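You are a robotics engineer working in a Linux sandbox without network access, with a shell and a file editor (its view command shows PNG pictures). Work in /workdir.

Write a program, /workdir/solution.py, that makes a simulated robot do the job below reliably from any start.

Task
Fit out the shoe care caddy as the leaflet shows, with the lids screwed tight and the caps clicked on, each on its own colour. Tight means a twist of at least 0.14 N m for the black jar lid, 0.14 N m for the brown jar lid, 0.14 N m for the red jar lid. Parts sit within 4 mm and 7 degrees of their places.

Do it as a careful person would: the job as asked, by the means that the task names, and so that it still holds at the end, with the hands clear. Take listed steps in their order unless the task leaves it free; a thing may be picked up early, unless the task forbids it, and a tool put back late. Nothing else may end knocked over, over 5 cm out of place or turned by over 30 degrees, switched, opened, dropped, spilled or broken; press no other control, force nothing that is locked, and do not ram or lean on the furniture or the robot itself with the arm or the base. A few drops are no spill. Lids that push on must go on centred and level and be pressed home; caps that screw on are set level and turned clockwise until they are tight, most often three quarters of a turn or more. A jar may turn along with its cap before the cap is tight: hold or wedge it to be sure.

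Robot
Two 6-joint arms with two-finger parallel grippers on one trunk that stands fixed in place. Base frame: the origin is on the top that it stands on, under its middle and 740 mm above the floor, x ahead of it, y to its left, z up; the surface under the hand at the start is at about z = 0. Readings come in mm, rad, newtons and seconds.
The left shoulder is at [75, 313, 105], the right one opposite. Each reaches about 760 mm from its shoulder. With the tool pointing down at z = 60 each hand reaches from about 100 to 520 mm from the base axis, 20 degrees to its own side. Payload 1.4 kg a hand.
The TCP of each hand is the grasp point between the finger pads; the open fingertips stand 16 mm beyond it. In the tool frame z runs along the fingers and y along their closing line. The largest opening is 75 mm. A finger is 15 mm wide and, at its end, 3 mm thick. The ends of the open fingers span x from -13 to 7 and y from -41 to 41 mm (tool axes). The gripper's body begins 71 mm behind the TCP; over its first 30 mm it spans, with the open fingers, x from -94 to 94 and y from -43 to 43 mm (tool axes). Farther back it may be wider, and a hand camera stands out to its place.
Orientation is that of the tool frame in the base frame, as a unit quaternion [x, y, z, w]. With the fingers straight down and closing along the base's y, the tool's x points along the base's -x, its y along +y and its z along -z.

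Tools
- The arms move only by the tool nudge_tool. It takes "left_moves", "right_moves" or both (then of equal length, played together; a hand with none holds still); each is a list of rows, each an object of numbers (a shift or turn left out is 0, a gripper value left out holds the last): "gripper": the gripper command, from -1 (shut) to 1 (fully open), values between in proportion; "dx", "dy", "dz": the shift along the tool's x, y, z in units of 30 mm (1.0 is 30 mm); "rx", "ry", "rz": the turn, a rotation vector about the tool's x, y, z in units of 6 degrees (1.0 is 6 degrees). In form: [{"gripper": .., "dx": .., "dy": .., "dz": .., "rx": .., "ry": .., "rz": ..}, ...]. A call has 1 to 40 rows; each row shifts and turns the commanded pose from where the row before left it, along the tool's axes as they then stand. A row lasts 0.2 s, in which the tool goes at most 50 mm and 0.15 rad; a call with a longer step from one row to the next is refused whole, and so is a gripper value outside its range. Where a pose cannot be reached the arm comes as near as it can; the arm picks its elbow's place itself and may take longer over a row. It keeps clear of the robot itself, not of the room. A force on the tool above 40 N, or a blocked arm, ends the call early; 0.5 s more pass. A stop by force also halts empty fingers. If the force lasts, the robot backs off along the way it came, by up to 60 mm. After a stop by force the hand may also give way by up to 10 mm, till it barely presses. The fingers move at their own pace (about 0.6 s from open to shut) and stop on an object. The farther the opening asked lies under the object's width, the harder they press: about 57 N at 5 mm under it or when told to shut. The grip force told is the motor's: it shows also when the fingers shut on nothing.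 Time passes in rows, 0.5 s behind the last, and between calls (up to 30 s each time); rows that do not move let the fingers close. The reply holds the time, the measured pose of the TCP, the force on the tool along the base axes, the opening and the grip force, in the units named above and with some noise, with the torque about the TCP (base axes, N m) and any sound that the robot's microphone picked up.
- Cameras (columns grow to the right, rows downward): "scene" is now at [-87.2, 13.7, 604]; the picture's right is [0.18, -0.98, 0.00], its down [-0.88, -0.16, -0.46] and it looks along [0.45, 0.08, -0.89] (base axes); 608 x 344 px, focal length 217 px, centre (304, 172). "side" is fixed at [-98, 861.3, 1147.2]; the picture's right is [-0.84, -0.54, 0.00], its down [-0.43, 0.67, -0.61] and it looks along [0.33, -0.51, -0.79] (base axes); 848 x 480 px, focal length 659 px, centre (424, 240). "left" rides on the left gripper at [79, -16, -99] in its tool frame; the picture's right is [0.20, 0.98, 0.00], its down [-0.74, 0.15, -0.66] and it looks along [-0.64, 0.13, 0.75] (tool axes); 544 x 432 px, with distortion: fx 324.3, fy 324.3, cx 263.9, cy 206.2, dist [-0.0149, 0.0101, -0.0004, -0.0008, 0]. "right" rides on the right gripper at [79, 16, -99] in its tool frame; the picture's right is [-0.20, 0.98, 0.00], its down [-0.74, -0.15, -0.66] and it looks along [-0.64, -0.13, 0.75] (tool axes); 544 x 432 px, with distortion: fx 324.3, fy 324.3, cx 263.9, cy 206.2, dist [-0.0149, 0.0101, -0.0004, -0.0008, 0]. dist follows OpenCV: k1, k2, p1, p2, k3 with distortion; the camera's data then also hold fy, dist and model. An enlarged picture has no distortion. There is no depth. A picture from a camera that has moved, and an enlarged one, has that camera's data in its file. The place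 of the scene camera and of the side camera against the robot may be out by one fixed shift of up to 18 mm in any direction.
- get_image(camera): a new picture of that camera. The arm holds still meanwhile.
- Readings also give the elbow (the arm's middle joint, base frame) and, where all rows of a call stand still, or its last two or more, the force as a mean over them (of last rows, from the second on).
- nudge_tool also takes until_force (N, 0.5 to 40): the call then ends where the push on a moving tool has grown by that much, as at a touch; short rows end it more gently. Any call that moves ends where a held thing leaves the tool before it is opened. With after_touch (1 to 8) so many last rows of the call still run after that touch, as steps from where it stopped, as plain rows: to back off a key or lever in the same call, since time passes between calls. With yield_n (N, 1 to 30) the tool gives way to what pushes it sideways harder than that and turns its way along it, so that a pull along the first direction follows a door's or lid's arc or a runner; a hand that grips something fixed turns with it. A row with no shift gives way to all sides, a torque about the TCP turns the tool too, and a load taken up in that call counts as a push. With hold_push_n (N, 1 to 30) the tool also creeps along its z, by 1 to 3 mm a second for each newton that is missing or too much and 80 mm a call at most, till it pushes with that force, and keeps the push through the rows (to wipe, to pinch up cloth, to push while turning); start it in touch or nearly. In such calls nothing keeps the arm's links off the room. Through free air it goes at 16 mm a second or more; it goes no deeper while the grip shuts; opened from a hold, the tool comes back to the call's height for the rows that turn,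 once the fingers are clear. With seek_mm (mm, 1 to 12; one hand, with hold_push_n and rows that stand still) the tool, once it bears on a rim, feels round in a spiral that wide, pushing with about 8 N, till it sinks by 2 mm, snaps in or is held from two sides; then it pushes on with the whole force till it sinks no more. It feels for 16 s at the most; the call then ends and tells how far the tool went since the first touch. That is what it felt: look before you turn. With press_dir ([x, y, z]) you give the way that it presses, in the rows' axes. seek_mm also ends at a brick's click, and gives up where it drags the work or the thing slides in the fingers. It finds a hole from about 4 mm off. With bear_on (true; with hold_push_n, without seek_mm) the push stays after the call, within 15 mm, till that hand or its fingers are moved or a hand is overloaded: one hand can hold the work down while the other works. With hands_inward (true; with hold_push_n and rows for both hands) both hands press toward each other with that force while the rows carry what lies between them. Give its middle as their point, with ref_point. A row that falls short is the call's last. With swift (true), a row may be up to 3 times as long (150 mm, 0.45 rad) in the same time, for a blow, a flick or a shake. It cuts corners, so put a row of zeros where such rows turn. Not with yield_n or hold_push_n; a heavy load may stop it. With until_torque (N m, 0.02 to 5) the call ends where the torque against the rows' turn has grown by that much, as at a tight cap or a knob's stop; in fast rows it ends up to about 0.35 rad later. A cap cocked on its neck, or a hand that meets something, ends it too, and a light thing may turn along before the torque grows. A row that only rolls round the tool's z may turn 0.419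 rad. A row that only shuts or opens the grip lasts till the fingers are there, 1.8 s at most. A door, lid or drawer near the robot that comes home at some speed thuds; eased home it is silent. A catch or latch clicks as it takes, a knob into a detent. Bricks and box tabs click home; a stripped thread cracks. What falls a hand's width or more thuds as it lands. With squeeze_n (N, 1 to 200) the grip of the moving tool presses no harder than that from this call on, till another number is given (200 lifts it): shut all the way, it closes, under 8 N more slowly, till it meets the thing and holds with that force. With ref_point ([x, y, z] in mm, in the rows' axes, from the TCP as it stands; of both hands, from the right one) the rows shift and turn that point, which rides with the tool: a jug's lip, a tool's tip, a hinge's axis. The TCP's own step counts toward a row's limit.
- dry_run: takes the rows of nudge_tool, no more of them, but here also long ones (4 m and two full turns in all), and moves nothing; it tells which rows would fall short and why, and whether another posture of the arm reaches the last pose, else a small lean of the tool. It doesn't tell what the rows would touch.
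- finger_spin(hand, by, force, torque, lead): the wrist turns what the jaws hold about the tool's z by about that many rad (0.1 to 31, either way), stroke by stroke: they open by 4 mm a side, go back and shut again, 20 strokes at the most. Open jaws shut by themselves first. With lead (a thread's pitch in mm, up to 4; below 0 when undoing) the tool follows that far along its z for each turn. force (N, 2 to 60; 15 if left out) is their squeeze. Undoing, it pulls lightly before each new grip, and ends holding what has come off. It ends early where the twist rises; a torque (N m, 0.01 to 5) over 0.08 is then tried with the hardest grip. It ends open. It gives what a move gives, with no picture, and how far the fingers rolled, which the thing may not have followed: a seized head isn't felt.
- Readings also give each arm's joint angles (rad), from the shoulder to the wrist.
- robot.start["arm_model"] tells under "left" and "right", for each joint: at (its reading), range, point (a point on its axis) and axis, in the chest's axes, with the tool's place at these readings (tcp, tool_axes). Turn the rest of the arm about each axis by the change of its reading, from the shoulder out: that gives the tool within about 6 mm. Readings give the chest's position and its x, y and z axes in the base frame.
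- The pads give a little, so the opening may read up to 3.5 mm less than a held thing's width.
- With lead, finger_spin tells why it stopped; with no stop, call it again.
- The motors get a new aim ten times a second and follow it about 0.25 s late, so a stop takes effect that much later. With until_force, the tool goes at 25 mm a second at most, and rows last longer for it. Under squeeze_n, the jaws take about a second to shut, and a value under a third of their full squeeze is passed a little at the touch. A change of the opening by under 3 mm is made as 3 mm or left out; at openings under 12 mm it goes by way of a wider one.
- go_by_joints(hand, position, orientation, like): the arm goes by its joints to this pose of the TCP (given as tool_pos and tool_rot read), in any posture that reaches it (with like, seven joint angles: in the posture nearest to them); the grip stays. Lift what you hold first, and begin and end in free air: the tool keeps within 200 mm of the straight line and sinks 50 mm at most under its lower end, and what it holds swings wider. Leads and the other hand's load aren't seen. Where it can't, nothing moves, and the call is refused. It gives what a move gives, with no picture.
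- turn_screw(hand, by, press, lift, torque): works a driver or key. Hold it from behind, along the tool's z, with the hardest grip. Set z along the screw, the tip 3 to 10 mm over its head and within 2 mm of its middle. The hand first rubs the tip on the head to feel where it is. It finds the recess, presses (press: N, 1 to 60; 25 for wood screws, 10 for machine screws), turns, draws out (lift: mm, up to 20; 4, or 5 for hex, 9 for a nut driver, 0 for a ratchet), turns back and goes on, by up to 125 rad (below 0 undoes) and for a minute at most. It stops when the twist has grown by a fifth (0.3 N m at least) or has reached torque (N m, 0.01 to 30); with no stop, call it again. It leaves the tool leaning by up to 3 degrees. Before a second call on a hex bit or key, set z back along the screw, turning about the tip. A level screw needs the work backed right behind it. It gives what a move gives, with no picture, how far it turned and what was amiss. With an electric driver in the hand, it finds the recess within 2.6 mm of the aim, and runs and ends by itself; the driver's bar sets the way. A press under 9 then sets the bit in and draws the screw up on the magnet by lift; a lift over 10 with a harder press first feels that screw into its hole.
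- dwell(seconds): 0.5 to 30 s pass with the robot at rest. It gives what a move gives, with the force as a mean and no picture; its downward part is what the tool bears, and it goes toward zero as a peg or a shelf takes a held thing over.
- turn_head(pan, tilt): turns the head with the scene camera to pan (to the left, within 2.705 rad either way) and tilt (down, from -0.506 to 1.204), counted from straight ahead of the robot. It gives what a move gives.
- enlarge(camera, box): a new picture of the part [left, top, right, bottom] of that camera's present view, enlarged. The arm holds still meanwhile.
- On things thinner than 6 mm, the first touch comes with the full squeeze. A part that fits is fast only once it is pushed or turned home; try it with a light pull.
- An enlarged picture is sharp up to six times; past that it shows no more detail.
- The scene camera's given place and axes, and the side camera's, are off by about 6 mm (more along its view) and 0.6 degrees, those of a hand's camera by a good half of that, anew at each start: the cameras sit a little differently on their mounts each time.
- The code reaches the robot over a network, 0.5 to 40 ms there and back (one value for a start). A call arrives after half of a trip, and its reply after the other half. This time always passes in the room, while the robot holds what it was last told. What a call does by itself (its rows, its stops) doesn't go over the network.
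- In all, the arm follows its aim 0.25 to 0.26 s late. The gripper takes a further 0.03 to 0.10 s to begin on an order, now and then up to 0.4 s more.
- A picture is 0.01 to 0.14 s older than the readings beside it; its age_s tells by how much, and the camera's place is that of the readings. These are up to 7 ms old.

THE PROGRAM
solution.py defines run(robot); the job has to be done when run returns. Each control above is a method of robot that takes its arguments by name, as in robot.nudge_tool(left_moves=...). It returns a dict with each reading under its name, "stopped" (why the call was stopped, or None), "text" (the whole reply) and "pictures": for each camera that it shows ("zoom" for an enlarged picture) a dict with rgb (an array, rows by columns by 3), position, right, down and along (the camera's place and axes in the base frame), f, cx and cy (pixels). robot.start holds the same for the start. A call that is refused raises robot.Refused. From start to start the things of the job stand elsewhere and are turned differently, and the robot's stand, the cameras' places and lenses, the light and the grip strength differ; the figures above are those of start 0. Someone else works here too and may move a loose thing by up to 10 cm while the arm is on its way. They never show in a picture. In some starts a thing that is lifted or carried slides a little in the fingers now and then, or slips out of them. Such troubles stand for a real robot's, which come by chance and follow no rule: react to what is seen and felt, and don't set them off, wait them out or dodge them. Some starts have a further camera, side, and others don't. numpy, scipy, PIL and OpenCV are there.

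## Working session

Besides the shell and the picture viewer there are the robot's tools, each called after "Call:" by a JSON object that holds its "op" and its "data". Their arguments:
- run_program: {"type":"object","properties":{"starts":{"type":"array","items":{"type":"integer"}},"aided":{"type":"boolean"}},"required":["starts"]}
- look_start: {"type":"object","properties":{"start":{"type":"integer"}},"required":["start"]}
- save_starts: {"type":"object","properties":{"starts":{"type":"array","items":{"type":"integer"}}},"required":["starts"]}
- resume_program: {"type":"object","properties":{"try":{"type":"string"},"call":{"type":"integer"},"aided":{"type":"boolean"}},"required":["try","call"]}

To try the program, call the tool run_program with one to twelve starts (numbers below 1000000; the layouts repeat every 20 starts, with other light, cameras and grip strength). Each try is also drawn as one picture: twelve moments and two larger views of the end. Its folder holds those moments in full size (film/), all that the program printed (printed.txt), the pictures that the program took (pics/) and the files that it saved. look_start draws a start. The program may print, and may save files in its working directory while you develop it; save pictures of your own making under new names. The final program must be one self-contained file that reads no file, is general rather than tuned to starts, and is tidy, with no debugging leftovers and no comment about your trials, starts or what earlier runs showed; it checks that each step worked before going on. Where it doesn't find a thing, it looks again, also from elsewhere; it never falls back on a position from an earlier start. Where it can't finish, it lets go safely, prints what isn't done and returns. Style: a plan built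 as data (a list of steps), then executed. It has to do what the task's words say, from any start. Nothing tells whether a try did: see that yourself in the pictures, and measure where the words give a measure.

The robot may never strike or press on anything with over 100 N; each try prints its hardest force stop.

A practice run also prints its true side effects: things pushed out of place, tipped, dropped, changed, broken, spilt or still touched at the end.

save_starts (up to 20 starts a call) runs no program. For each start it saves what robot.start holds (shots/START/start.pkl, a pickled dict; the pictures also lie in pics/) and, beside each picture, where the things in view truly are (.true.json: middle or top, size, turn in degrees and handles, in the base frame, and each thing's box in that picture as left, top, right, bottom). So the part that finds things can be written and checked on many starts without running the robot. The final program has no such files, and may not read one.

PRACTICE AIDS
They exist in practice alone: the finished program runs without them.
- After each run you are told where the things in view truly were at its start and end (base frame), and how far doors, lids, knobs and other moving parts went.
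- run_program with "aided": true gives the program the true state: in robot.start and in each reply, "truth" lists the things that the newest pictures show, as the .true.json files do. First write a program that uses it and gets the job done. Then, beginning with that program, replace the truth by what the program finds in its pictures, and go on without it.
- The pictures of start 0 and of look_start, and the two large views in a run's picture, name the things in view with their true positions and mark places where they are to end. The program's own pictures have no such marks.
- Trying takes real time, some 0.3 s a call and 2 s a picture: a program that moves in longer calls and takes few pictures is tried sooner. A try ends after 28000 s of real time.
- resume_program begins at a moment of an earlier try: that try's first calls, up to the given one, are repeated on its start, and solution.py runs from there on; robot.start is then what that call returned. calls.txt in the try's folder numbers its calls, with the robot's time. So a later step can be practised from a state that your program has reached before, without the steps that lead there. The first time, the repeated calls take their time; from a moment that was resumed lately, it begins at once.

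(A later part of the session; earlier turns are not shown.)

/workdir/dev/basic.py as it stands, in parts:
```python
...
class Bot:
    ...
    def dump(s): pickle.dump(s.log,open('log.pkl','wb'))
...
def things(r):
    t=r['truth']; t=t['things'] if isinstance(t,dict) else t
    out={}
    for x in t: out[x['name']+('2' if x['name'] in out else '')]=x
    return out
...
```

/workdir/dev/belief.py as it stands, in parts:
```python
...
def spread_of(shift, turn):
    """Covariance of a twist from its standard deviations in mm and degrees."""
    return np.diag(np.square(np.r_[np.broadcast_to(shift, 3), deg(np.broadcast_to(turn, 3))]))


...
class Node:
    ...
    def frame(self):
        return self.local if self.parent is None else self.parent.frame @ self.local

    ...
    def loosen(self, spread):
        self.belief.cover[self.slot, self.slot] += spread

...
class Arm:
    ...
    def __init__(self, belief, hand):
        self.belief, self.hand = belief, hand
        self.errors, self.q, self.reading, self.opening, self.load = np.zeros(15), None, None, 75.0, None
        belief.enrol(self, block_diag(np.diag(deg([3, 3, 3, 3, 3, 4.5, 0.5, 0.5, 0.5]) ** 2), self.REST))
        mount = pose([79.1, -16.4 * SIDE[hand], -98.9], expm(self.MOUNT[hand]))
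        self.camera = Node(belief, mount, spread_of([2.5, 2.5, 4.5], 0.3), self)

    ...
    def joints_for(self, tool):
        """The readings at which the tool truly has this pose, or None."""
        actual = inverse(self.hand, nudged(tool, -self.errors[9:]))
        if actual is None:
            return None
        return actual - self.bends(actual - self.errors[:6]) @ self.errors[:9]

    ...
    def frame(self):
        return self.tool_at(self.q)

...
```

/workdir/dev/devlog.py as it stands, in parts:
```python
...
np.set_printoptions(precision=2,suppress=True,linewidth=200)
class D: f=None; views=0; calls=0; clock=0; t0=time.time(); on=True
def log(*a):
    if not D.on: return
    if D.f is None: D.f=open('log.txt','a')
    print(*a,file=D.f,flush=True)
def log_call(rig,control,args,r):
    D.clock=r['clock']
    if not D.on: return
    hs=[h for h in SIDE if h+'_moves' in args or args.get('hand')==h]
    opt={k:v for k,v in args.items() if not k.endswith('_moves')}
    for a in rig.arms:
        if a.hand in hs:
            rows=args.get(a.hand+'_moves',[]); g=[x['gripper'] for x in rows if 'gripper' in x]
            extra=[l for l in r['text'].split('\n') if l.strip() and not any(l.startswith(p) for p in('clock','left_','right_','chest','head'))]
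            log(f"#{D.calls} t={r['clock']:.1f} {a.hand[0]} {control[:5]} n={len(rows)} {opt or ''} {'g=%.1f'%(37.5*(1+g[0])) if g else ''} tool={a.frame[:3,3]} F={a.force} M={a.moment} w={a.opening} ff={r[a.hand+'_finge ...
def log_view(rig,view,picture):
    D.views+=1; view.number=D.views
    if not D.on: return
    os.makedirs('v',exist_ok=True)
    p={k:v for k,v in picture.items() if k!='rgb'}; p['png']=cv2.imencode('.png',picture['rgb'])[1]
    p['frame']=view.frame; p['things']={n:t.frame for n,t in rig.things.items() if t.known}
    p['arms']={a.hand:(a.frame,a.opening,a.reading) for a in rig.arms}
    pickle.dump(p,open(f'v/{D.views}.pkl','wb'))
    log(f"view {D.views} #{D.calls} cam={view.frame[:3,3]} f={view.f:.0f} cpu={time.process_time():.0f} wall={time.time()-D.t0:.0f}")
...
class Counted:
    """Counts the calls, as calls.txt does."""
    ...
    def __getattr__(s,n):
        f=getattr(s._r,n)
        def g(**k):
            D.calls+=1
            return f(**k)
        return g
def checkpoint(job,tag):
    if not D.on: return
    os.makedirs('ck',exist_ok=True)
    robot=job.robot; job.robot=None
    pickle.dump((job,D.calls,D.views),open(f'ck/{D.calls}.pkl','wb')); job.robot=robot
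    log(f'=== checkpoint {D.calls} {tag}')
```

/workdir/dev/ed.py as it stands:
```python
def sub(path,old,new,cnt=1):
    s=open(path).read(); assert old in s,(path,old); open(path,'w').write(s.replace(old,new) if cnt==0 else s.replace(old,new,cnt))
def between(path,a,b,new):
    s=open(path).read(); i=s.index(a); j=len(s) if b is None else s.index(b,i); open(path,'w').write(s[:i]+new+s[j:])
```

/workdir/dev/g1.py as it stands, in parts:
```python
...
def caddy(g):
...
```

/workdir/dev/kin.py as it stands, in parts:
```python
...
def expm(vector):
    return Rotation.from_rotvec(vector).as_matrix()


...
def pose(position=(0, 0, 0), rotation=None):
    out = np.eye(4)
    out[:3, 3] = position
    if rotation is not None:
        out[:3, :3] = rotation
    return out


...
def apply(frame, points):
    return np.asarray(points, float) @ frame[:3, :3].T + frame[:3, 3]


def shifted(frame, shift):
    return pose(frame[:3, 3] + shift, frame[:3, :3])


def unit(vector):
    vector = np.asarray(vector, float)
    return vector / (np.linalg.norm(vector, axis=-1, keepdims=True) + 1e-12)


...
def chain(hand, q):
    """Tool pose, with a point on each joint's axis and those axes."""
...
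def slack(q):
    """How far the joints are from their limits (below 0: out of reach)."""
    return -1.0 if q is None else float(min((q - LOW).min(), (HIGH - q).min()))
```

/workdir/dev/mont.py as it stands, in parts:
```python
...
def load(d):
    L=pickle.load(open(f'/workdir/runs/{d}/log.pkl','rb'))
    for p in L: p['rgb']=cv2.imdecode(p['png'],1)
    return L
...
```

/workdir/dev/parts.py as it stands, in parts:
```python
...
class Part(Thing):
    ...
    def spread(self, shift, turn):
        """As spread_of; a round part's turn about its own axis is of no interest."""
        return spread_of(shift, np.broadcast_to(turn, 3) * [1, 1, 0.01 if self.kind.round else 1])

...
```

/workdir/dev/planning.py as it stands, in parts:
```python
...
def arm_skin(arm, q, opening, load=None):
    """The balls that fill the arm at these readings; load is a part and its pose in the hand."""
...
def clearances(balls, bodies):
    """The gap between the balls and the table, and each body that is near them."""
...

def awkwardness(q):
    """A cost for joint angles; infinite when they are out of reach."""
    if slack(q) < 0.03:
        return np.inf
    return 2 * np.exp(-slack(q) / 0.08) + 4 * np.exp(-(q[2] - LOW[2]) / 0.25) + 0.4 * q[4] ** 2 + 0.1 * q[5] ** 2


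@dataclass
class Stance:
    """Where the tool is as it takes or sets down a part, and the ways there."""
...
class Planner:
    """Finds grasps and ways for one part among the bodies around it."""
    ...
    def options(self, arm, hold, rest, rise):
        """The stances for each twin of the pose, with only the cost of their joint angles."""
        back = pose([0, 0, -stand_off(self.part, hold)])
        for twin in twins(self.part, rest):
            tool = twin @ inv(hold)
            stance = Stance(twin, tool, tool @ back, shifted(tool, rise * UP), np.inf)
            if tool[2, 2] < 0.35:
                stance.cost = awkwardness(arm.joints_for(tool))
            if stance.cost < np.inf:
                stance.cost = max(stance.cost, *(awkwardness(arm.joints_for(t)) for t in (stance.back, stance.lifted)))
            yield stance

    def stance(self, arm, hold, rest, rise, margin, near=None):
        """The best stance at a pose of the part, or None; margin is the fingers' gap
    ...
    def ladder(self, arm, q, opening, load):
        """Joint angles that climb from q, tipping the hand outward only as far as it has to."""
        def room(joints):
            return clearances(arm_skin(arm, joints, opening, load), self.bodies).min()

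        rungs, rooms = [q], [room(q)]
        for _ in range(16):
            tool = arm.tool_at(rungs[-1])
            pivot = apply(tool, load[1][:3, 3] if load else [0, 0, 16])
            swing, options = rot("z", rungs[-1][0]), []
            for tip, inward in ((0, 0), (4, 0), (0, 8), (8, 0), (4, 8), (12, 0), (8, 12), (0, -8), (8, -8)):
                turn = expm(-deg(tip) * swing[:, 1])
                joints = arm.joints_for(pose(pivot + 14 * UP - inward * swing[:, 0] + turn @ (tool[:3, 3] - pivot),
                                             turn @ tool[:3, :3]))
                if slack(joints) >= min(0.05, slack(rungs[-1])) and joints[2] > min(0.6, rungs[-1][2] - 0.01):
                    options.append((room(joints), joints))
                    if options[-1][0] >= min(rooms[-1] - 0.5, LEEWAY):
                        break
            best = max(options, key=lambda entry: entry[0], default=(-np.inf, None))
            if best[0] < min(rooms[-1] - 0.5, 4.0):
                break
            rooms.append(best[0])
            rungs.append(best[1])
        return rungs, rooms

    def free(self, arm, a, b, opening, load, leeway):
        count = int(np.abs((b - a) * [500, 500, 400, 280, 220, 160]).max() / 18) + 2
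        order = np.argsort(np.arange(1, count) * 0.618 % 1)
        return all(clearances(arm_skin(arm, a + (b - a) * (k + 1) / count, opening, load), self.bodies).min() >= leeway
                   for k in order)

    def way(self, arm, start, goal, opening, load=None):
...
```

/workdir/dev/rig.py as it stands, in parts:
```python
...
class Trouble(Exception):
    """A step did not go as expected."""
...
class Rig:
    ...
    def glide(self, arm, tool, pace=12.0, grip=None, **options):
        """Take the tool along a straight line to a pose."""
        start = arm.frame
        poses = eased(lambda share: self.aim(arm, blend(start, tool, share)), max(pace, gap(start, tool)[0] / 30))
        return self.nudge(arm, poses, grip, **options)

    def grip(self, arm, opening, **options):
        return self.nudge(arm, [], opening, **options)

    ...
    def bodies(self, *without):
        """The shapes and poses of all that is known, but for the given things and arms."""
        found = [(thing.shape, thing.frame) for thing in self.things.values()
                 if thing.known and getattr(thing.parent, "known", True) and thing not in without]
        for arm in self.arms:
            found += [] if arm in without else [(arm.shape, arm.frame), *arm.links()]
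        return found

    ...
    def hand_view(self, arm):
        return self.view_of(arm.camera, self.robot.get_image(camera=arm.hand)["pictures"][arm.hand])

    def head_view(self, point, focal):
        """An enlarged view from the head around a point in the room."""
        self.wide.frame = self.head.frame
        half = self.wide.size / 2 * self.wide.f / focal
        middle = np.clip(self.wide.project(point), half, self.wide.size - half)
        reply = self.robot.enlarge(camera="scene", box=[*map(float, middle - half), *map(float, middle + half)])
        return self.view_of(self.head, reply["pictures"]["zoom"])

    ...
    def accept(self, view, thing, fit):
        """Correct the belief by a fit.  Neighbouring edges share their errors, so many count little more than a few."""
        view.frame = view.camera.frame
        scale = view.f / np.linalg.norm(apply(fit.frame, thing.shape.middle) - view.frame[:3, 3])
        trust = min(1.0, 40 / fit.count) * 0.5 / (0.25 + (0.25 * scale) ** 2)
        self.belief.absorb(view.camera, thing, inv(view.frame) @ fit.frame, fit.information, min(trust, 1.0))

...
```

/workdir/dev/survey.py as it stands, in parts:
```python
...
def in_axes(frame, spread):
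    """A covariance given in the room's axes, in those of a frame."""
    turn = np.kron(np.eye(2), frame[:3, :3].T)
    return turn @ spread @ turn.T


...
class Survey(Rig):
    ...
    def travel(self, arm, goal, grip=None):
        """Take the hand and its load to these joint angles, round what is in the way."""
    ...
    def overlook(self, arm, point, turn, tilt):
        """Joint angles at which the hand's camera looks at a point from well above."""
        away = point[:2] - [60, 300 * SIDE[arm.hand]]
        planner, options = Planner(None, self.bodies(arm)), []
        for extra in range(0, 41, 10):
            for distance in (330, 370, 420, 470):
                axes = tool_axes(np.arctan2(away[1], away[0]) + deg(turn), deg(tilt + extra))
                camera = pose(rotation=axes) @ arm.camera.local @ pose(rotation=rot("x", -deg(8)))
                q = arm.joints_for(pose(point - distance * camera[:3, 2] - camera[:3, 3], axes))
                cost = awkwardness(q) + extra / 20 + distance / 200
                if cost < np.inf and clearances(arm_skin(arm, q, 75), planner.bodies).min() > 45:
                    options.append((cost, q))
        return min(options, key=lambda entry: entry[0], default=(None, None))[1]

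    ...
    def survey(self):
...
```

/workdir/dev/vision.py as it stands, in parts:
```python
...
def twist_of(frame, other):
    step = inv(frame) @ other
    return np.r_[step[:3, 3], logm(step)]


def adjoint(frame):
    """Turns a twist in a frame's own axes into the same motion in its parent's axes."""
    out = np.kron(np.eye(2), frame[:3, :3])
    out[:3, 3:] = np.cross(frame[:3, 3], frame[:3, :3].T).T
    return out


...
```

```bash
cd /workdir/dev; cat > s2.py <<'EOF'
import pickle
from planning import *
from scipy.optimize import least_squares
np.set_printoptions(precision=1,suppress=True,linewidth=200)
R=[r for r in pickle.load(open('s1.pkl','rb')) if r[4]>0 and r[5]<20]
def seg(x,a,b):
    t=np.clip((x-a)@(b-a)/((b-a)@(b-a)),0,1); return np.linalg.norm(x-a-t[...,None]*(b-a),axis=-1)
K=[chain('right',r[7]) for r in R]
def model(p,tool,pts):
    balls=np.array([[p[0],16,p[1]],[p[2],0,p[3]],[p[4],0,p[5]],[0,0,0]]); rad=np.array([p[6],p[7],p[8],p[11]])
    w=apply(tool,balls)
    up=seg(w,pts[1],pts[2])-rad; col=seg(w,pts[0]*[1,1,0],pts[0]*[1,1,0]+[0,0,p[10]])-rad-p[9]
    return np.r_[up,col]
p0=np.array([79,-99,-44,-150,-44,-80,60,80,80,10,105,40.])
f=lambda p:np.r_[[model(p,k[0],k[1]).min() for k in K],(p-p0)*0.03]
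s=least_squares(f,p0,loss='soft_l1',f_scale=3); print(s.x)
for r,k in zip(R,K):
    m=model(s.x,k[0],k[1]); print(f'{r[0]},{r[1]},{r[2]},{r[3]}:{m.min():.0f}[{m.argmin()}]',end='  ')
EOF
OMP_NUM_THREADS=1 python s2.py
```

```text
[  79.1 -118.8  -47.2 -153.3  -35.8  -53.7   66.3   78.7  111.9    9.6  104.4   40. ]
0,-30,20,0:-3[0]  0,-15,20,0:2[0]  0,-15,70,0:-7[0]  0,0,20,0:3[0]  0,0,70,0:-2[0]  0,15,20,0:2[0]  0,15,70,0:3[0]  0,15,130,0:-5[0]  0,35,20,0:-6[4]  0,35,70,0:1[0]  0,35,130,0:4[0]  45,-30,20,0:1[0]  45,-30,20,1:-1[6]  45,-30,70,0:-7[0]  45,-15,20,0:5[0]  45,-15,20,1:0[0]  45,-15,70,0:-5[0]  45,-15,70,1:3[2]  45,0,20,0:1[0]  45,0,70,0:0[2]  45,0,130,0:19[2]  45,15,20,0:-1[4]  45,15,20,1:-0[0]  45,15,70,0:1[2]  45,15,70,1:1[0]  45,15,130,0:10[2]  45,15,130,1:8[0]  45,35,20,0:26[4]  45,35,20,1:-10[4]  45,35,70,0:5[2]  45,35,70,1:0[4]  45,35,130,1:-7[0]  -45,-30,20,0:-5[6]  -45,-30,20,1:-2[6]  -45,-30,70,0:-0[2]  -45,-15,20,0:-9[2]  -45,-15,20,1:-4[2]  -45,-15,70,0:-2[2]  -45,-15,70,1:0[2]  -45,0,20,0:-2[2]  -45,0,70,0:-2[2]  -45,0,130,0:16[2]  -45,15,20,0:2[2]  -45,15,20,1:-5[2]  -45,15,70,0:-3[2]  -45,15,70,1:-2[2]  -45,15,130,0:8[2]  -45,15,130,1:8[2]  -45,35,20,0:-5[2]  -45,35,20,1:0[4]  -45,35,70,0:0[2]  -45,35,70,1:-0[2]  -45,35,130,1:2[0]  90,-30,20,0:5[6]  90,-30,20,1:-3[2]  90,-30,70,0:3[2]  90,-15,20,0:7[2]  90,-15,20,1:2[2]  90,-15,70,0:-2[2]  90,-15,70,1:-5[2]  90,0,20,0:4[2]  90,0,70,0:-3[2]  90,0,130,0:7[2]  90,15,20,0:2[2]  90,15,20,1:-7[2]  90,15,70,0:-4[2]  90,15,70,1:2[2]  90,15,130,1:-4[2]  90,35,20,1:0[1]  90,35,70,1:-4[2]  90,35,130,1:-1[2]  -90,-30,20,0:7[6]  -90,-30,20,1:-1[2]  -90,-30,70,0:2[2]  -90,-15,20,0:9[2]  -90,-15,20,1:3[2]  -90,-15,70,0:-1[2]  -90,-15,70,1:-4[2]  -90,0,20,0:5[2]  -90,0,70,0:-2[2]  -90,0,130,0:9[2]  -90,15,20,0:2[2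]  -90,15,20,1:-2[2]  -90,15,70,0:-3[2]  -90,15,70,1:3[2]  -90,15,130,1:-3[2]  -90,35,20,0:1[2]  -90,35,20,1:-0[1]  -90,35,70,1:0[2]  -90,35,130,1:-2[2]  112,-30,20,0:11[6]  112,-30,20,1:-6[2]  112,-30,70,0:-2[2]  112,-15,20,0:8[2]  112,-15,20,1:2[2]  112,-15,70,0:-3[2]  112,-15,70,1:-6[2]  112,0,20,0:3[2]  112,0,70,0:-4[2]  112,15,20,0:4[2]  112,15,20,1:1[2]  112,15,70,0:-6[2]  112,15,70,1:3[2]  112,15,130,1:-8[2]  112,35,20,1:0[1]  112,35,70,1:-5[2]  112,35,130,1:3[2]  
```

```bash
cd /workdir/dev; cat > e1.py <<'EOF'
from ed import *
between('planning.py','def awkwardness(q):','@dataclass\nclass Stance','''def own_room(hand, q):
    """The gap between the hand and the upper arm or its foot."""
    tool, points, _ = chain(hand, q)
    balls, gaps = apply(tool, [(79, -16 * SIDE[hand], -119), (-36, 0, -54)]), []
    for a, b, girth in ((points[1], points[2], 0), (points[0] * [1, 1, 0], points[0], 10)):
        share = np.clip((balls - a) @ (b - a) / ((b - a) @ (b - a)), 0, 1)
        gaps.append(np.linalg.norm(balls - a - share[:, None] * (b - a), axis=1) - [66, 112] - girth)
    return np.min(gaps)


def awkwardness(arm, q):
    """A cost for joint angles; infinite when they are out of reach."""
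    if slack(q) < 0.03:
        return np.inf
    room = own_room(arm.hand, q) if q[2] > 1.8 else FAR
    if room < 11:
        return np.inf
    return (2 * np.exp(-slack(q) / 0.08) + 4 * np.exp(-(q[2] - LOW[2]) / 0.25) + 8 * np.exp(-room / 12)
            + 0.4 * q[4] ** 2 + 0.1 * q[5] ** 2)


''')
sub('planning.py','awkwardness(arm.joints_for(tool))','awkwardness(arm, arm.joints_for(tool))')
sub('planning.py','''                stance.cost = max(stance.cost, *(awkwardness(arm.joints_for(t)) for t in (stance.back, stance.lifted)))
''','''                ends = (awkwardness(arm, arm.joints_for(end)) for end in (stance.back, stance.lifted))
                stance.cost = max(stance.cost, *ends)
''')
sub('planning.py','''                if slack(joints) >= min(0.05, slack(rungs[-1])) and joints[2] > min(0.6, rungs[-1][2] - 0.01):
''','''                if (slack(joints) >= min(0.05, slack(rungs[-1])) and joints[2] > min(0.6, rungs[-1][2] - 0.01)
                        and own_room(arm.hand, joints) >= min(15, own_room(arm.hand, rungs[-1]))):
''')
sub('planning.py','''        order = np.argsort(np.arange(1, count) * 0.618 % 1)
        return all(clearances(arm_skin(arm, a + (b - a) * (k + 1) / count, opening, load), self.bodies).min() >= leeway
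                   for k in order)
''','''        probes = (a + (b - a) * (k + 1) / count for k in np.argsort(np.arange(1, count) * 0.618 % 1))
        return all(clearances(arm_skin(arm, q, opening, load), self.bodies).min() >= leeway and own_room(arm.hand, q) > 8
                   for q in probes)
''')
sub('planning.py','''for tip, inward in ((0, 0), (4, 0), (0, 8), (8, 0), (4, 8), (12, 0), (8, 12), (0, -8), (8, -8)):''','''for tip, inward in ((0, 0), (4, 0), (0, 8), (8, 0), (4, 8), (12, 0), (8, 12), (0, -8), (8, -8), (4, -20)):''')
sub('survey.py','for extra in range(0, 41, 10):','for extra in range(-30, 41, 10):')
sub('survey.py','cost = awkwardness(q) + extra / 20 + distance / 200','cost = awkwardness(arm, q) + abs(extra) / 20 + distance / 200')
sub('survey.py','for distance in (330, 370, 420, 470):','for distance in (290, 330, 370, 420, 470):')
sub('belief.py','deg([3, 3, 3, 3, 3, 4.5, 0.5, 0.5, 0.5])','deg([3, 3, 3, 3, 3, 4.5, 1, 1, 1])')
EOF
python e1.py; grep -n "arm \|^#" ../runs/011_start12/log.txt | cut -c1-260 | head -40; cat dbg.py | head -40; ls ../runs
```

```text
3:#1 t=7.4 l nudge n=32   tool=[ 25.5 700.  240.7] F=[0.4 3.3 1.9] M=[ 0.01  0.01 -0.01] w=75.0 ff=0.1  left joints allow a turn about the tool's z of: [2.094, -2.094]
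6:#2 t=14.1 r nudge n=29   tool=[  24.2 -698.1  241.2] F=[0.7 0.7 0.8] M=[0.   0.03 0.  ] w=75.0 ff=0.1  right joints allow a turn about the tool's z of: [2.094, -2.094]
190:#12 t=60.3 l nudge n=22   tool=[134.3 278.5 117.1] F=[-0.6  0.2 -0.9] M=[ 0.02 -0.04  0.03] w=75.0 ff=0.1  left hand out of reach, approached as far as the arm can: row 21 (row 21: the arm would meet the robot's body; short by 6.0 mm and 0.017 rad) | left 
195:arm left [-1.56  1.01 -0.24 -1.59  2.17 -3.05  0.   -0.01 -0.01] [-0.02 -0.03  0.01]
196:#14 t=63.7 l nudge n=11   tool=[165.74  29.61 140.87] F=[-0.2  1.1  0.3] M=[-0.01  0.    0.01] w=75.0 ff=0.1  left joints allow a turn about the tool's z of: [3.142, -1.047]
202:arm left [-0.89 -1.17  0.36  0.38  2.51 -3.52  1.45 -0.04 -0.23] [-0.12  0.42  0.33]
203:#16 t=67.6 l nudge n=12   tool=[253.79 192.49 113.61] F=[0.9 0.1 1.1] M=[ 0.02 -0.01 -0.03] w=75.0 ff=0.1  left joints allow a turn about the tool's z of: [1.396, -2.967]
208:arm left [-0.83 -1.25  0.39  0.32  2.53 -3.67  1.47 -0.04 -0.24] [ 0.39  0.04 -0.15]
209:#18 t=74.3 l nudge n=27   tool=[ 22.5  695.69 235.86] F=[-0.4  1.6  0.9] M=[-0.06 -0.02  0.01] w=75.0 ff=0.0  left joints allow a turn about the tool's z of: [2.094, -2.094]
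210:#19 t=79.6 r nudge n=25   tool=[ 134.8 -267.3  122.1] F=[ 0.7 -0.4  0.6] M=[0.02 0.   0.  ] w=75.0 ff=0.0  right hand out of reach, approached as far as the arm can: row 23 (row 23: the arm would meet the robot's body; short by 20.0 mm and 0.07 rad) | righ
215:arm right [ 0.51  0.8  -0.2   0.75  2.01 -0.24  0.   -0.01  0.  ] [-0.    0.01 -0.01]
216:#21 t=84.3 r nudge n=15   tool=[ 264.9  -142.85  145.82] F=[-1.5 -1.1  0. ] M=[ 0.03 -0.01  0.02] w=75.0 ff=0.0  right joints allow a turn about the tool's z of: [2.793, -1.396]
221:arm right [-1.1   0.18 -0.4   1.72  2.41  1.    0.45 -0.01 -0.09] [ 0.22 -0.2  -0.11]
222:#23 t=92.1 r nudge n=28   tool=[  29.44 -694.67  234.64] F=[-0.2 -2.   1.4] M=[ 0.06 -0.03  0.02] w=75.0 ff=0.2  right joints allow a turn about the tool's z of: [2.094, -2.094]
import sys; sys.path.insert(0,'/workdir/dev')
from mont import *
from vision import *
np.set_printoptions(precision=2,suppress=True,linewidth=170)
def overlay(view,bodies,draw=None,scale=2,reach=2,crop=None):
    im=cv2.resize(view.rgb,None,fx=scale,fy=scale,interpolation=cv2.INTER_CUBIC)
    for k,(s,f) in enumerate(bodies):
        if draw is not None and k not in draw: continue
        e=expected_edges(view,s,f,bodies[:k]+bodies[k+1:])
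        if len(e[0])==0: continue
        px=view.project(apply(f,e[0])); found,q,_=find_edges(view,f,e,reach)
        for p,ff,qq in zip(px,found,q):
            c=(0,255,0) if qq>0 and abs(ff)<1.2 else (0,160,255) if qq>0 else (255,0,255)
            cv2.circle(im,tuple(np.round(((p+0.5)*scale-0.5)*16).astype(int)),16,c,-1,cv2.LINE_AA,4)
    if crop is not None: im=im[int(crop[1]*scale):int(crop[3]*scale),int(crop[0]*scale):int(crop[2]*scale)]
    return im
def render(view,bodies,k=2):
    u,v=np.meshgrid(np.arange(0,view.size[0],k),np.arange(0,view.size[1],k))
    r=view.rays(np.c_[u.ravel(),v.ravel()]); out=[]
    for i in range(0,len(r),8000): out.append(trace(bodies,view.frame[:3,3],r[i:i+8000])[1])
    return np.vstack(out).reshape(u.shape+(3,)).clip(0,255).astype(np.uint8)
def tthings(t):
    t=t['things'] if isinstance(t,dict) else t
    out={}
    for x in t: out[x['name']+('2' if x['name'] in out else '')]=x
    return out
def ortho(view,frame,z,x0,x1,y0,y1,res=4):
    X,Y=np.meshgrid(np.arange(x0,x1,1/res),np.arange(y1,y0,-1/res))
    P=apply(frame,np.c_[X.ravel(),Y.ravel(),np.full(X.size,z)])
    return view.sample(view.project(P),view.rgb.astype(np.float32)).reshape(X.shape+(3,)).astype(np.uint8)
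002_start1
003_start1
004_start0
004_start1
004_start2
004_start4
005_start0
005_start1
005_start10
005_start2
005_start3
005_start4
005_start5
005_start7
005_start8
005_start9
006_start8
007_start8
008_start8
009_start4
010_start11
010_start4
011_start11
011_start12
012_start12
m0_
m10_
m1_
m2_
m3_
m4_
m5_
m7_
m8_
m9_
```

```bash
cd /workdir/dev; cat > handling.py <<'EOF'
from survey import *

# ---------------------------------------------------------------- handling

WIDE, NARROW = 6.0, 3.5  # the gap between each open finger and a part that it takes, or lets go


class Handler(Survey):
    """Takes parts and brings them to where they go, under the eyes of the cameras."""

    def doubt(self, thing):
        """How a thing may have moved without anybody having taken it away."""
        if isinstance(thing.parent, Arm):
            pads = adjoint(inv(thing.local) @ pose(PAD))
            return pads @ spread_of([3, 0.3, 3], [1.5, 6, 1.5]) @ pads.T
        if thing.parent is not None:
            return thing.spread([2, 2, 3], 3)
        keep = np.diag([1, 1, 1, 1, 1, 0.01 if isinstance(thing, Part) and thing.kind.round else 1])
        return keep @ in_axes(thing.frame, spread_of([6, 6, 0.1], [0.1, 0.1, 4])) @ keep

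    def confirm(self, view, thing):
        """Fit a thing where it should be or near there, and take in what is seen."""
        fit = self.fit(view, thing)
        if fit.count >= 15 and not (fit.good and fit.share > 0.7):
            wider = self.fit(view, thing, self.doubt(thing))
            if wider.good and (not fit.good or wider.share > fit.share + 0.1):
                thing.loosen(self.doubt(thing))
                fit = wider
        if fit.good:
            self.accept(view, thing, fit)
        return fit

    def look(self, arm, *things):
        view = self.hand_view(arm)
        return [self.confirm(view, thing) for thing in things]

    def steady(self, arm, tool, slop=0.3):
        """Glide to a pose, and make up for what the joints' friction leaves."""
        for _ in range(4):
            shift, turn = gap(arm.frame, tool)
            if max(shift, 120 * turn) < slop:
                break
            self.glide(arm, tool)

    def plan_leg(self, part):
        step = part.step
        planner = Planner(part, self.bodies(part, *self.arms))
        seat = self.things[step.base].frame @ part.seat
        rise = (38 if part.kind in (DAUBER, HORN) else 22) if part.parent else 15
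        start = lambda arm, hold: planner.stance(arm, hold, part.frame, rise, WIDE)
        goal = lambda arm, hold: (planner.turning_stance if step.action == "screw" else planner.stance)(
            arm, hold, seat, part.kind.depth + 14, NARROW)
        return planner.leg(self.arms, start, goal)

    def take(self, part, leg):
        arm, grasp = leg.arm, inv(part.frame) @ leg.source.tool
        back, rise = inv(leg.source.tool) @ leg.source.back, leg.source.lifted[:3, 3] - leg.source.tool[:3, 3]
        ground = part.parent or self.things["mat"]
        self.travel(arm, arm.joints_for(leg.source.back), min(part.kind.width + 2 * WIDE, 75))
        if not self.look(arm, ground, part)[1].good:
            raise Trouble(f"the {part.name} is not where it was")
        if gap(arm.frame, part.frame @ grasp @ back)[0] > 2.5:
            self.glide(arm, part.frame @ grasp @ back)
        self.glide(arm, part.frame @ grasp)
        self.look(arm, arm, ground, part)
        self.steady(arm, part.frame @ grasp, 1.0)
        self.grip(arm, 0)
        self.clasp(arm, part)
        self.glide(arm, shifted(arm.frame, rise), pace=6)
        self.look(arm, part)
        return grasp

    def clasp(self, arm, part):
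        """The fingers have shut on a part, which centres it between them."""
        local = inv(arm.frame) @ part.frame
        axis = 2 if part.kind.round else 1
        wanted = unit(local[:3, axis] * ([1, 0, 1] if part.kind.round else [0, 1, 0]))
        turn = pose(PAD) @ pose(rotation=expm(np.cross(local[:3, axis], wanted))) @ pose(-PAD)
        local = turn @ local
        local[1, 3] = 0
        pads = adjoint(inv(local) @ pose(PAD))
        part.put(local, pads @ spread_of([1, 0.3, 1], [0.8, 1.5, 0.8]) @ pads.T + spread_of(0.01, 0.001), arm)
        arm.load = part

    def hover(self, arm, part, base, seat, height):
        self.steady(arm, shifted(base.frame @ seat, height * UP) @ inv(part.local))
EOF
python - <<'EOF'
from ed import *
sub('devlog.py','''        def g(**k):
            D.calls+=1
            return f(**k)''','''        def g(**k):
            D.calls+=1
            r=f(**k)
            if r.get('truth'): D.truth=r['truth']
            return r''')
sub('devlog.py','t0=time.time(); on=True','t0=time.time(); on=True; truth=None')
sub('devlog.py',"    pickle.dump(p,open(f'v/{D.views}.pkl','wb'))","    p['truth']=D.truth\n    pickle.dump(p,open(f'v/{D.views}.pkl','wb'))")
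sub('devlog.py',"not any(l.startswith(p) for p in('clock','left_','right_','chest','head'))","not any(l.startswith(p) for p in('clock','left_','right_','chest','head','left joints','right joints','truth'))")
open('devlog.py','a').write('''def restore(robot,run,call):
    import glob
    job,D.calls,D.views=pickle.load(open(glob.glob(f'/workdir/runs/{run}*/ck/{call}.pkl')[0],'rb'))
    job.robot=Counted(robot)
    return job
''')
EOF
cat > ../solution.py <<'EOF'
import os
os.environ['OMP_NUM_THREADS']='1'
import sys
sys.path.insert(0,'/workdir/dev')
from handling import *
def run(robot):
    s=Handler(Counted(robot)); s.survey(); checkpoint(s,'survey')
    part=s.things['first divider']; caddy=s.things['caddy']
    leg=s.plan_leg(part); arm=leg.arm
    grasp=s.take(part,leg); checkpoint(s,'taken')
    seat=inv(caddy.frame)@leg.target.tool@inv(grasp)
    s.travel(arm,arm.joints_for(shifted(caddy.frame@seat,64*UP)@inv(part.local)))
    s.look(arm,part,caddy)
    s.hover(arm,part,caddy,seat,54)
    s.look(arm,part,caddy)
    v=s.head_view(apply(part.frame,[0,0,0]),900); s.confirm(v,caddy); s.confirm(v,part)
    s.hover(arm,part,caddy,seat,47)
    s.look(arm,part,caddy)
    s.seat=seat; s.arm=arm
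    log('rel',twist_of(caddy.frame@seat,part.frame)); checkpoint(s,'hover')
    for h in range(44,-5,-4):
        s.glide(arm,shifted(caddy.frame@seat,h*UP)@inv(part.local))
        t=twist_of(caddy.frame@seat,part.frame); log('rel',h,t[:3],np.degrees(t[3:]))
        if t[2]>h+5: break
    s.look(arm,part,caddy)
EOF
```

```text
(no output)
```

Call:
{"op": "run_program", "data": {"starts": [12], "aided": true}}

```text
start 12: the program crashed; ended at 110 s after 28 calls; force stops 0; side effects: none; picture: runs/013_start12/film.png
truly, at the start (base frame, mm): shoe care caddy middle [330.0, 9.0, 25.0], turned -96.0 degrees; slotted divider middle [337.0, 333.0, 29.0], turned -90.0 degrees; slotted divider middle [282.0, 333.0, 29.0], turned -90.0 degrees; handle panel middle [392.0, 333.0, 66.0], turned -90.0 degrees; black dauber middle [215.0, 368.0, 64.0], turned -90.0 degrees; brown dauber middle [215.0, 298.0, 64.0], turned -90.0 degrees; red dauber middle [215.0, 438.0, 64.0], turned -90.0 degrees; shoe horn middle [215.0, 233.0, 64.0], turned -90.0 degrees; black polish jar middle [293.0, -210.0, 31.0], turned -90.0 degrees; brown polish jar middle [293.0, -293.0, 31.0], turned -90.0 degrees; red polish jar middle [280.0, -363.0, 31.0], turned 16.0 degrees; white cleaner bottle middle [378.0, -323.0, 55.0], turned -90.0 degrees; blue gloss bottle middle [374.0, -394.0, 55.0], turned 24.0 degrees; black jar lid middle [170.0, -284.0, 15.0], turned -80.0 degrees; brown jar lid middle [193.0, -382.0, 16.0], turned -156.0 degrees; red jar lid middle [210.0, -210.0, 16.0], turned -90.0 degrees
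truly, at the end (base frame, mm): shoe care caddy middle [330.0, 9.0, 25.0], turned -96.0 degrees; slotted divider middle [337.0, 333.0, 29.0], turned -90.0 degrees; slotted divider middle [282.0, 333.0, 29.0], turned -90.0 degrees; handle panel middle [392.0, 333.0, 66.0], turned -90.0 degrees; black dauber middle [215.0, 368.0, 64.0], turned -90.0 degrees; brown dauber middle [215.0, 298.0, 64.0], turned -90.0 degrees; red dauber middle [215.0, 438.0, 64.0], turned -90.0 degrees; shoe horn middle [215.0, 233.0, 64.0], turned -90.0 degrees; black polish jar middle [293.0, -210.0, 31.0], turned -90.0 degrees; brown polish jar middle [293.0, -293.0, 31.0], turned -90.0 degrees; red polish jar middle [280.0, -363.0, 31.0], turned 16.0 degrees; white cleaner bottle middle [378.0, -323.0, 55.0], turned -90.0 degrees; blue gloss bottle middle [374.0, -394.0, 55.0], turned 24.0 degrees; black jar lid middle [170.0, -284.0, 15.0], turned -80.0 degrees; brown jar lid middle [193.0, -382.0, 16.0], turned -156.0 degrees; red jar lid middle [210.0, -210.0, 16.0], turned -90.0 degrees
Traceback (most recent call last):
  File "solution.py", line 10, in run
    grasp=s.take(part,leg); checkpoint(s,'taken')
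  File "/workdir/dev/handling.py", line 65, in take
    self.look(arm, arm, ground, part)
    ~~~~~~~~~^^^^^^^^^^^^^^^^^^^^^^^^
  File "/workdir/dev/handling.py", line 35, in look
    return [self.confirm(view, thing) for thing in things]
            ~~~~~~~~~~~~^^^^^^^^^^^^^
  File "/workdir/dev/handling.py", line 25, in confirm
    wider = self.fit(view, thing, self.doubt(thing))
                                  ~~~~~~~~~~^^^^^^^
  File "/workdir/dev/handling.py", line 13, in doubt
    if isinstance(thing.parent, Arm):
                  ^^^^^^^^^^^^
AttributeError: 'Arm' object has no attribute 'parent'
```

```bash
cd /workdir/dev; sed -n '/^#12 /,$p' ../runs/013_start12/log.txt | cut -c1-220; ls ../runs/013_start12/ck
```

```text
#12 t=64.0 l nudge n=32   tool=[200.4  20.4 118.7] F=[ 0.9 -1.9 -0.8] M=[0. 0. 0.] w=75.0 ff=0.1  
view 11 #13 cam=[124.24  22.34 215.44] f=324 cpu=46 wall=133
   fit v11 left: share 0.66 n 125 blur 0.5 d [ 0.12 -0.18 -0.01] [ 0.06  0.11 -0.11] chi 1.3
   fit v11 caddy: share 0.80 n 989 blur 40.1 d [ -6.72 -19.78  -0.21] [-1.89 -2.23  4.97] chi 1.7
   fit v11 rack: share 0.71 n 35 blur 1.1 d [ 0.04  0.68 -0.53] [-0.05 -0.08 -0.15] chi 0.6
   fit v11 mat: share 0.45 n 11 blur 0.9 d [-0.14 -0.25  0.66] [-0.08  0.03  0.03] chi 1.0
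arm left [-0.35  1.38 -1.1   0.21  2.94 -4.34  0.15 -0.12  0.  ] [-0.04 -0.01 -0.02]
#14 t=68.7 l nudge n=11   tool=[277.35 156.44  91.19] F=[-0.2 -0.8  0. ] M=[0.   0.04 0.01] w=75.0 ff=0.1  
view 12 #15 cam=[237.03 238.13 173.84] f=324 cpu=48 wall=142
   fit v12 left: share 0.75 n 119 blur 0.4 d [ 0.01 -0.04  0.01] [ 0.01  0.01 -0.06] chi 0.5
   fit v12 caddy: share 0.79 n 1005 blur 4.4 d [-2.89  1.13 -1.54] [0.09 0.37 0.11] chi 2.0
   fit v12 rack: share 0.94 n 35 blur 1.1 d [ 0.56 -0.3  -0.05] [-0.   -0.01  0.03] chi 1.2
arm left [-0.41  0.12 -0.43  0.28  2.77 -4.23  0.94 -0.18 -0.03] [-0.49 -0.22 -0.21]
#16 t=77.7 l nudge n=31   tool=[ 19.04 702.65 233.67] F=[-0.1 -1.1  0.1] M=[0. 0. 0.] w=75.0 ff=0.0  
#17 t=82.6 r nudge n=21   tool=[ 179.3 -267.8  120.5] F=[ 0.7 -0.3  0. ] M=[-0.01 -0.03 -0.05] w=75.0 ff=0.1  
view 13 #18 cam=[ 119.2  -253.14  227.28] f=324 cpu=50 wall=163
   fit v13 right: share 0.61 n 117 blur 0.4 d [-0.08  0.08  0.1 ] [-0.01 -0.08  0.06] chi 0.8
   fit v13 mat: share 0.67 n 105 blur 40.3 d [-2.58 -9.58  0.34] [-1.57  0.48  0.41] chi 0.6
   fit v13 caddy: share 0.69 n 93 blur 42.2 d [12.51 -5.05 -5.14] [ 1.57 -2.16  0.56] chi 1.2
arm right [ 0.  0. -0.  0. -0. -0.  0.  0. -0.] [-0. -0. -0.]
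#19 t=87.2 r nudge n=14   tool=[ 278.9 -115.9  120.4] F=[ 0.  -1.3 -0.4] M=[ 0.   -0.03  0.  ] w=75.0 ff=0.1  
view 14 #20 cam=[ 247.35 -187.66  215.79] f=324 cpu=51 wall=171
   fit v14 right: share 0.69 n 121 blur 0.3 d [-0.04  0.01 -0.05] [-0.07 -0.06 -0.04] chi 0.7
   fit v14 caddy: share 0.84 n 1044 blur 41.6 d [-2.55  2.31  3.07] [ 3.05  0.2  -0.09] chi 1.5
   fit v14 mat: share 0.84 n 32 blur 1.2 d [ 0.96  1.15 -0.43] [ 0.06 -0.14  0.31] chi 2.6
arm right [-1.76  1.42 -1.49  2.27  2.15  1.55  0.14 -0.17 -0.  ] [-0.02 -0.05 -0.04]
#21 t=91.5 r nudge n=11   tool=[194.29  -6.42 119.98] F=[-0.9 -0.2  0.1] M=[-0.02  0.02  0.05] w=75.0 ff=0.0  
view 15 #22 cam=[116.44 -16.1  215.32] f=324 cpu=53 wall=179
   fit v15 right: share 0.55 n 128 blur 0.3 d [-0.06  0.01  0.13] [-0.01 -0.02  0.02] chi 0.6
   fit v15 caddy: share 0.75 n 996 blur 2.2 d [-2.34 -0.67  1.02] [-0.35  0.25 -0.1 ] chi 2.6
   fit v15 rack: share 0.54 n 57 blur 0.8 d [ 0.09  0.13 -0.88] [ 0.03 -0.13 -0.01] chi 0.9
   fit v15 mat: share 0.61 n 80 blur 0.6 d [-0.66 -0.12 -0.2 ] [ 0.03  0.04 -0.09] chi 1.3
arm right [-1.45  0.43 -0.91  2.16  2.03  1.05  0.69  0.01  0.18] [ 0.06 -0.45  0.34]
#23 t=99.8 r nudge n=30   tool=[  16.54 -692.22  232.47] F=[ 0.  -0.5  0. ] M=[ 0.04 -0.01 -0.01] w=75.0 ff=0.2  
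=== checkpoint 23 survey
#24 t=106.7 l nudge n=24  g=18.0 tool=[337.02 329.3   91.26] F=[-0.2  0.1  0.5] M=[0.01 0.   0.02] w=18.5 ff=0.1  
view 16 #25 cam=[355.72 227.37 157.43] f=324 cpu=56 wall=201
   fit v16 rack: share 0.63 n 210 blur 3.9 d [-5.45 -0.48  0.13] [-0.04  0.67  0.12] chi 3.3
   fit v16 rack: share 0.61 n 216 blur 15.2 d [-5.66 -0.37  0.36] [0.06 0.55 0.23] chi 2.0
   fit v16 first divider: share 0.87 n 125 blur 3.5 d [ 1.43  0.68 -0.07] [ 0.78  1.44 -0.19] chi 1.6
#26 t=108.5 l nudge n=2   tool=[334.27 329.68  88.46] F=[-0.2 -0.6  0.1] M=[-0.02  0.   -0.01] w=18.5 ff=0.1  
#27 t=110.3 l nudge n=6   tool=[336.5  347.44  45.25] F=[ 0.3 -0.8  0.8] M=[0.02 0.05 0.  ] w=18.5 ff=0.0  
view 17 #28 cam=[354.38 243.33 108.37] f=324 cpu=57 wall=206
   fit v17 left: share 0.51 n 123 blur 0.5 d [ 0.08  0.29 -0.04] [ 0.21 -0.02  0.46] chi 2.3
23.pkl
```

```bash
cd /workdir/dev; python - <<'EOF'
from ed import *
sub('handling.py','        if fit.count >= 15 and not (fit.good and fit.share > 0.7):','        if isinstance(thing, Thing) and fit.count >= 15 and not (fit.good and fit.share > 0.7):')
sub('../solution.py',"s=Handler(Counted(robot)); s.survey(); checkpoint(s,'survey')","s=restore(robot,'013_start12',23)")
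EOF
```

```text
(no output)
```

Call:
{"op": "resume_program", "data": {"try": "runs/013_start12", "call": 23, "aided": true}}

```text
start 12: the program ran to its end; ended at 143 s after 36 calls; force stops 0; side effects: caddy divider1 is still touched; picture: runs/014_start12/film.png
truly, at the start (base frame, mm): shoe care caddy middle [330.0, 9.0, 25.0], turned -96.0 degrees; slotted divider middle [337.0, 333.0, 29.0], turned -90.0 degrees; slotted divider middle [282.0, 333.0, 29.0], turned -90.0 degrees; handle panel middle [392.0, 333.0, 66.0], turned -90.0 degrees; black dauber middle [215.0, 368.0, 64.0], turned -90.0 degrees; brown dauber middle [215.0, 298.0, 64.0], turned -90.0 degrees; red dauber middle [215.0, 438.0, 64.0], turned -90.0 degrees; shoe horn middle [215.0, 233.0, 64.0], turned -90.0 degrees; black polish jar middle [293.0, -210.0, 31.0], turned -90.0 degrees; brown polish jar middle [293.0, -293.0, 31.0], turned -90.0 degrees; red polish jar middle [280.0, -363.0, 31.0], turned 16.0 degrees; white cleaner bottle middle [378.0, -323.0, 55.0], turned -90.0 degrees; blue gloss bottle middle [374.0, -394.0, 55.0], turned 24.0 degrees; black jar lid middle [170.0, -284.0, 15.0], turned -80.0 degrees; brown jar lid middle [193.0, -382.0, 16.0], turned -156.0 degrees; red jar lid middle [210.0, -210.0, 16.0], turned -90.0 degrees
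truly, at the end (base frame, mm): shoe care caddy middle [334.0, 7.0, 25.0], turned -96.0 degrees; slotted divider middle [340.0, 54.0, 29.0], turned 174.0 degrees; slotted divider middle [282.0, 333.0, 29.0], turned -90.0 degrees; handle panel middle [392.0, 333.0, 66.0], turned -90.0 degrees; black dauber middle [215.0, 368.0, 64.0], turned -90.0 degrees; brown dauber middle [215.0, 298.0, 64.0], turned -90.0 degrees; red dauber middle [215.0, 438.0, 64.0], turned -90.0 degrees; shoe horn middle [215.0, 233.0, 64.0], turned -90.0 degrees; black polish jar middle [293.0, -210.0, 31.0], turned -90.0 degrees; brown polish jar middle [293.0, -293.0, 31.0], turned -90.0 degrees; red polish jar middle [280.0, -363.0, 31.0], turned 16.0 degrees; white cleaner bottle middle [378.0, -323.0, 55.0], turned -90.0 degrees; blue gloss bottle middle [374.0, -394.0, 55.0], turned 24.0 degrees; black jar lid middle [170.0, -284.0, 15.0], turned -80.0 degrees; brown jar lid middle [193.0, -382.0, 16.0], turned -156.0 degrees; red jar lid middle [210.0, -210.0, 16.0], turned -90.0 degrees
```

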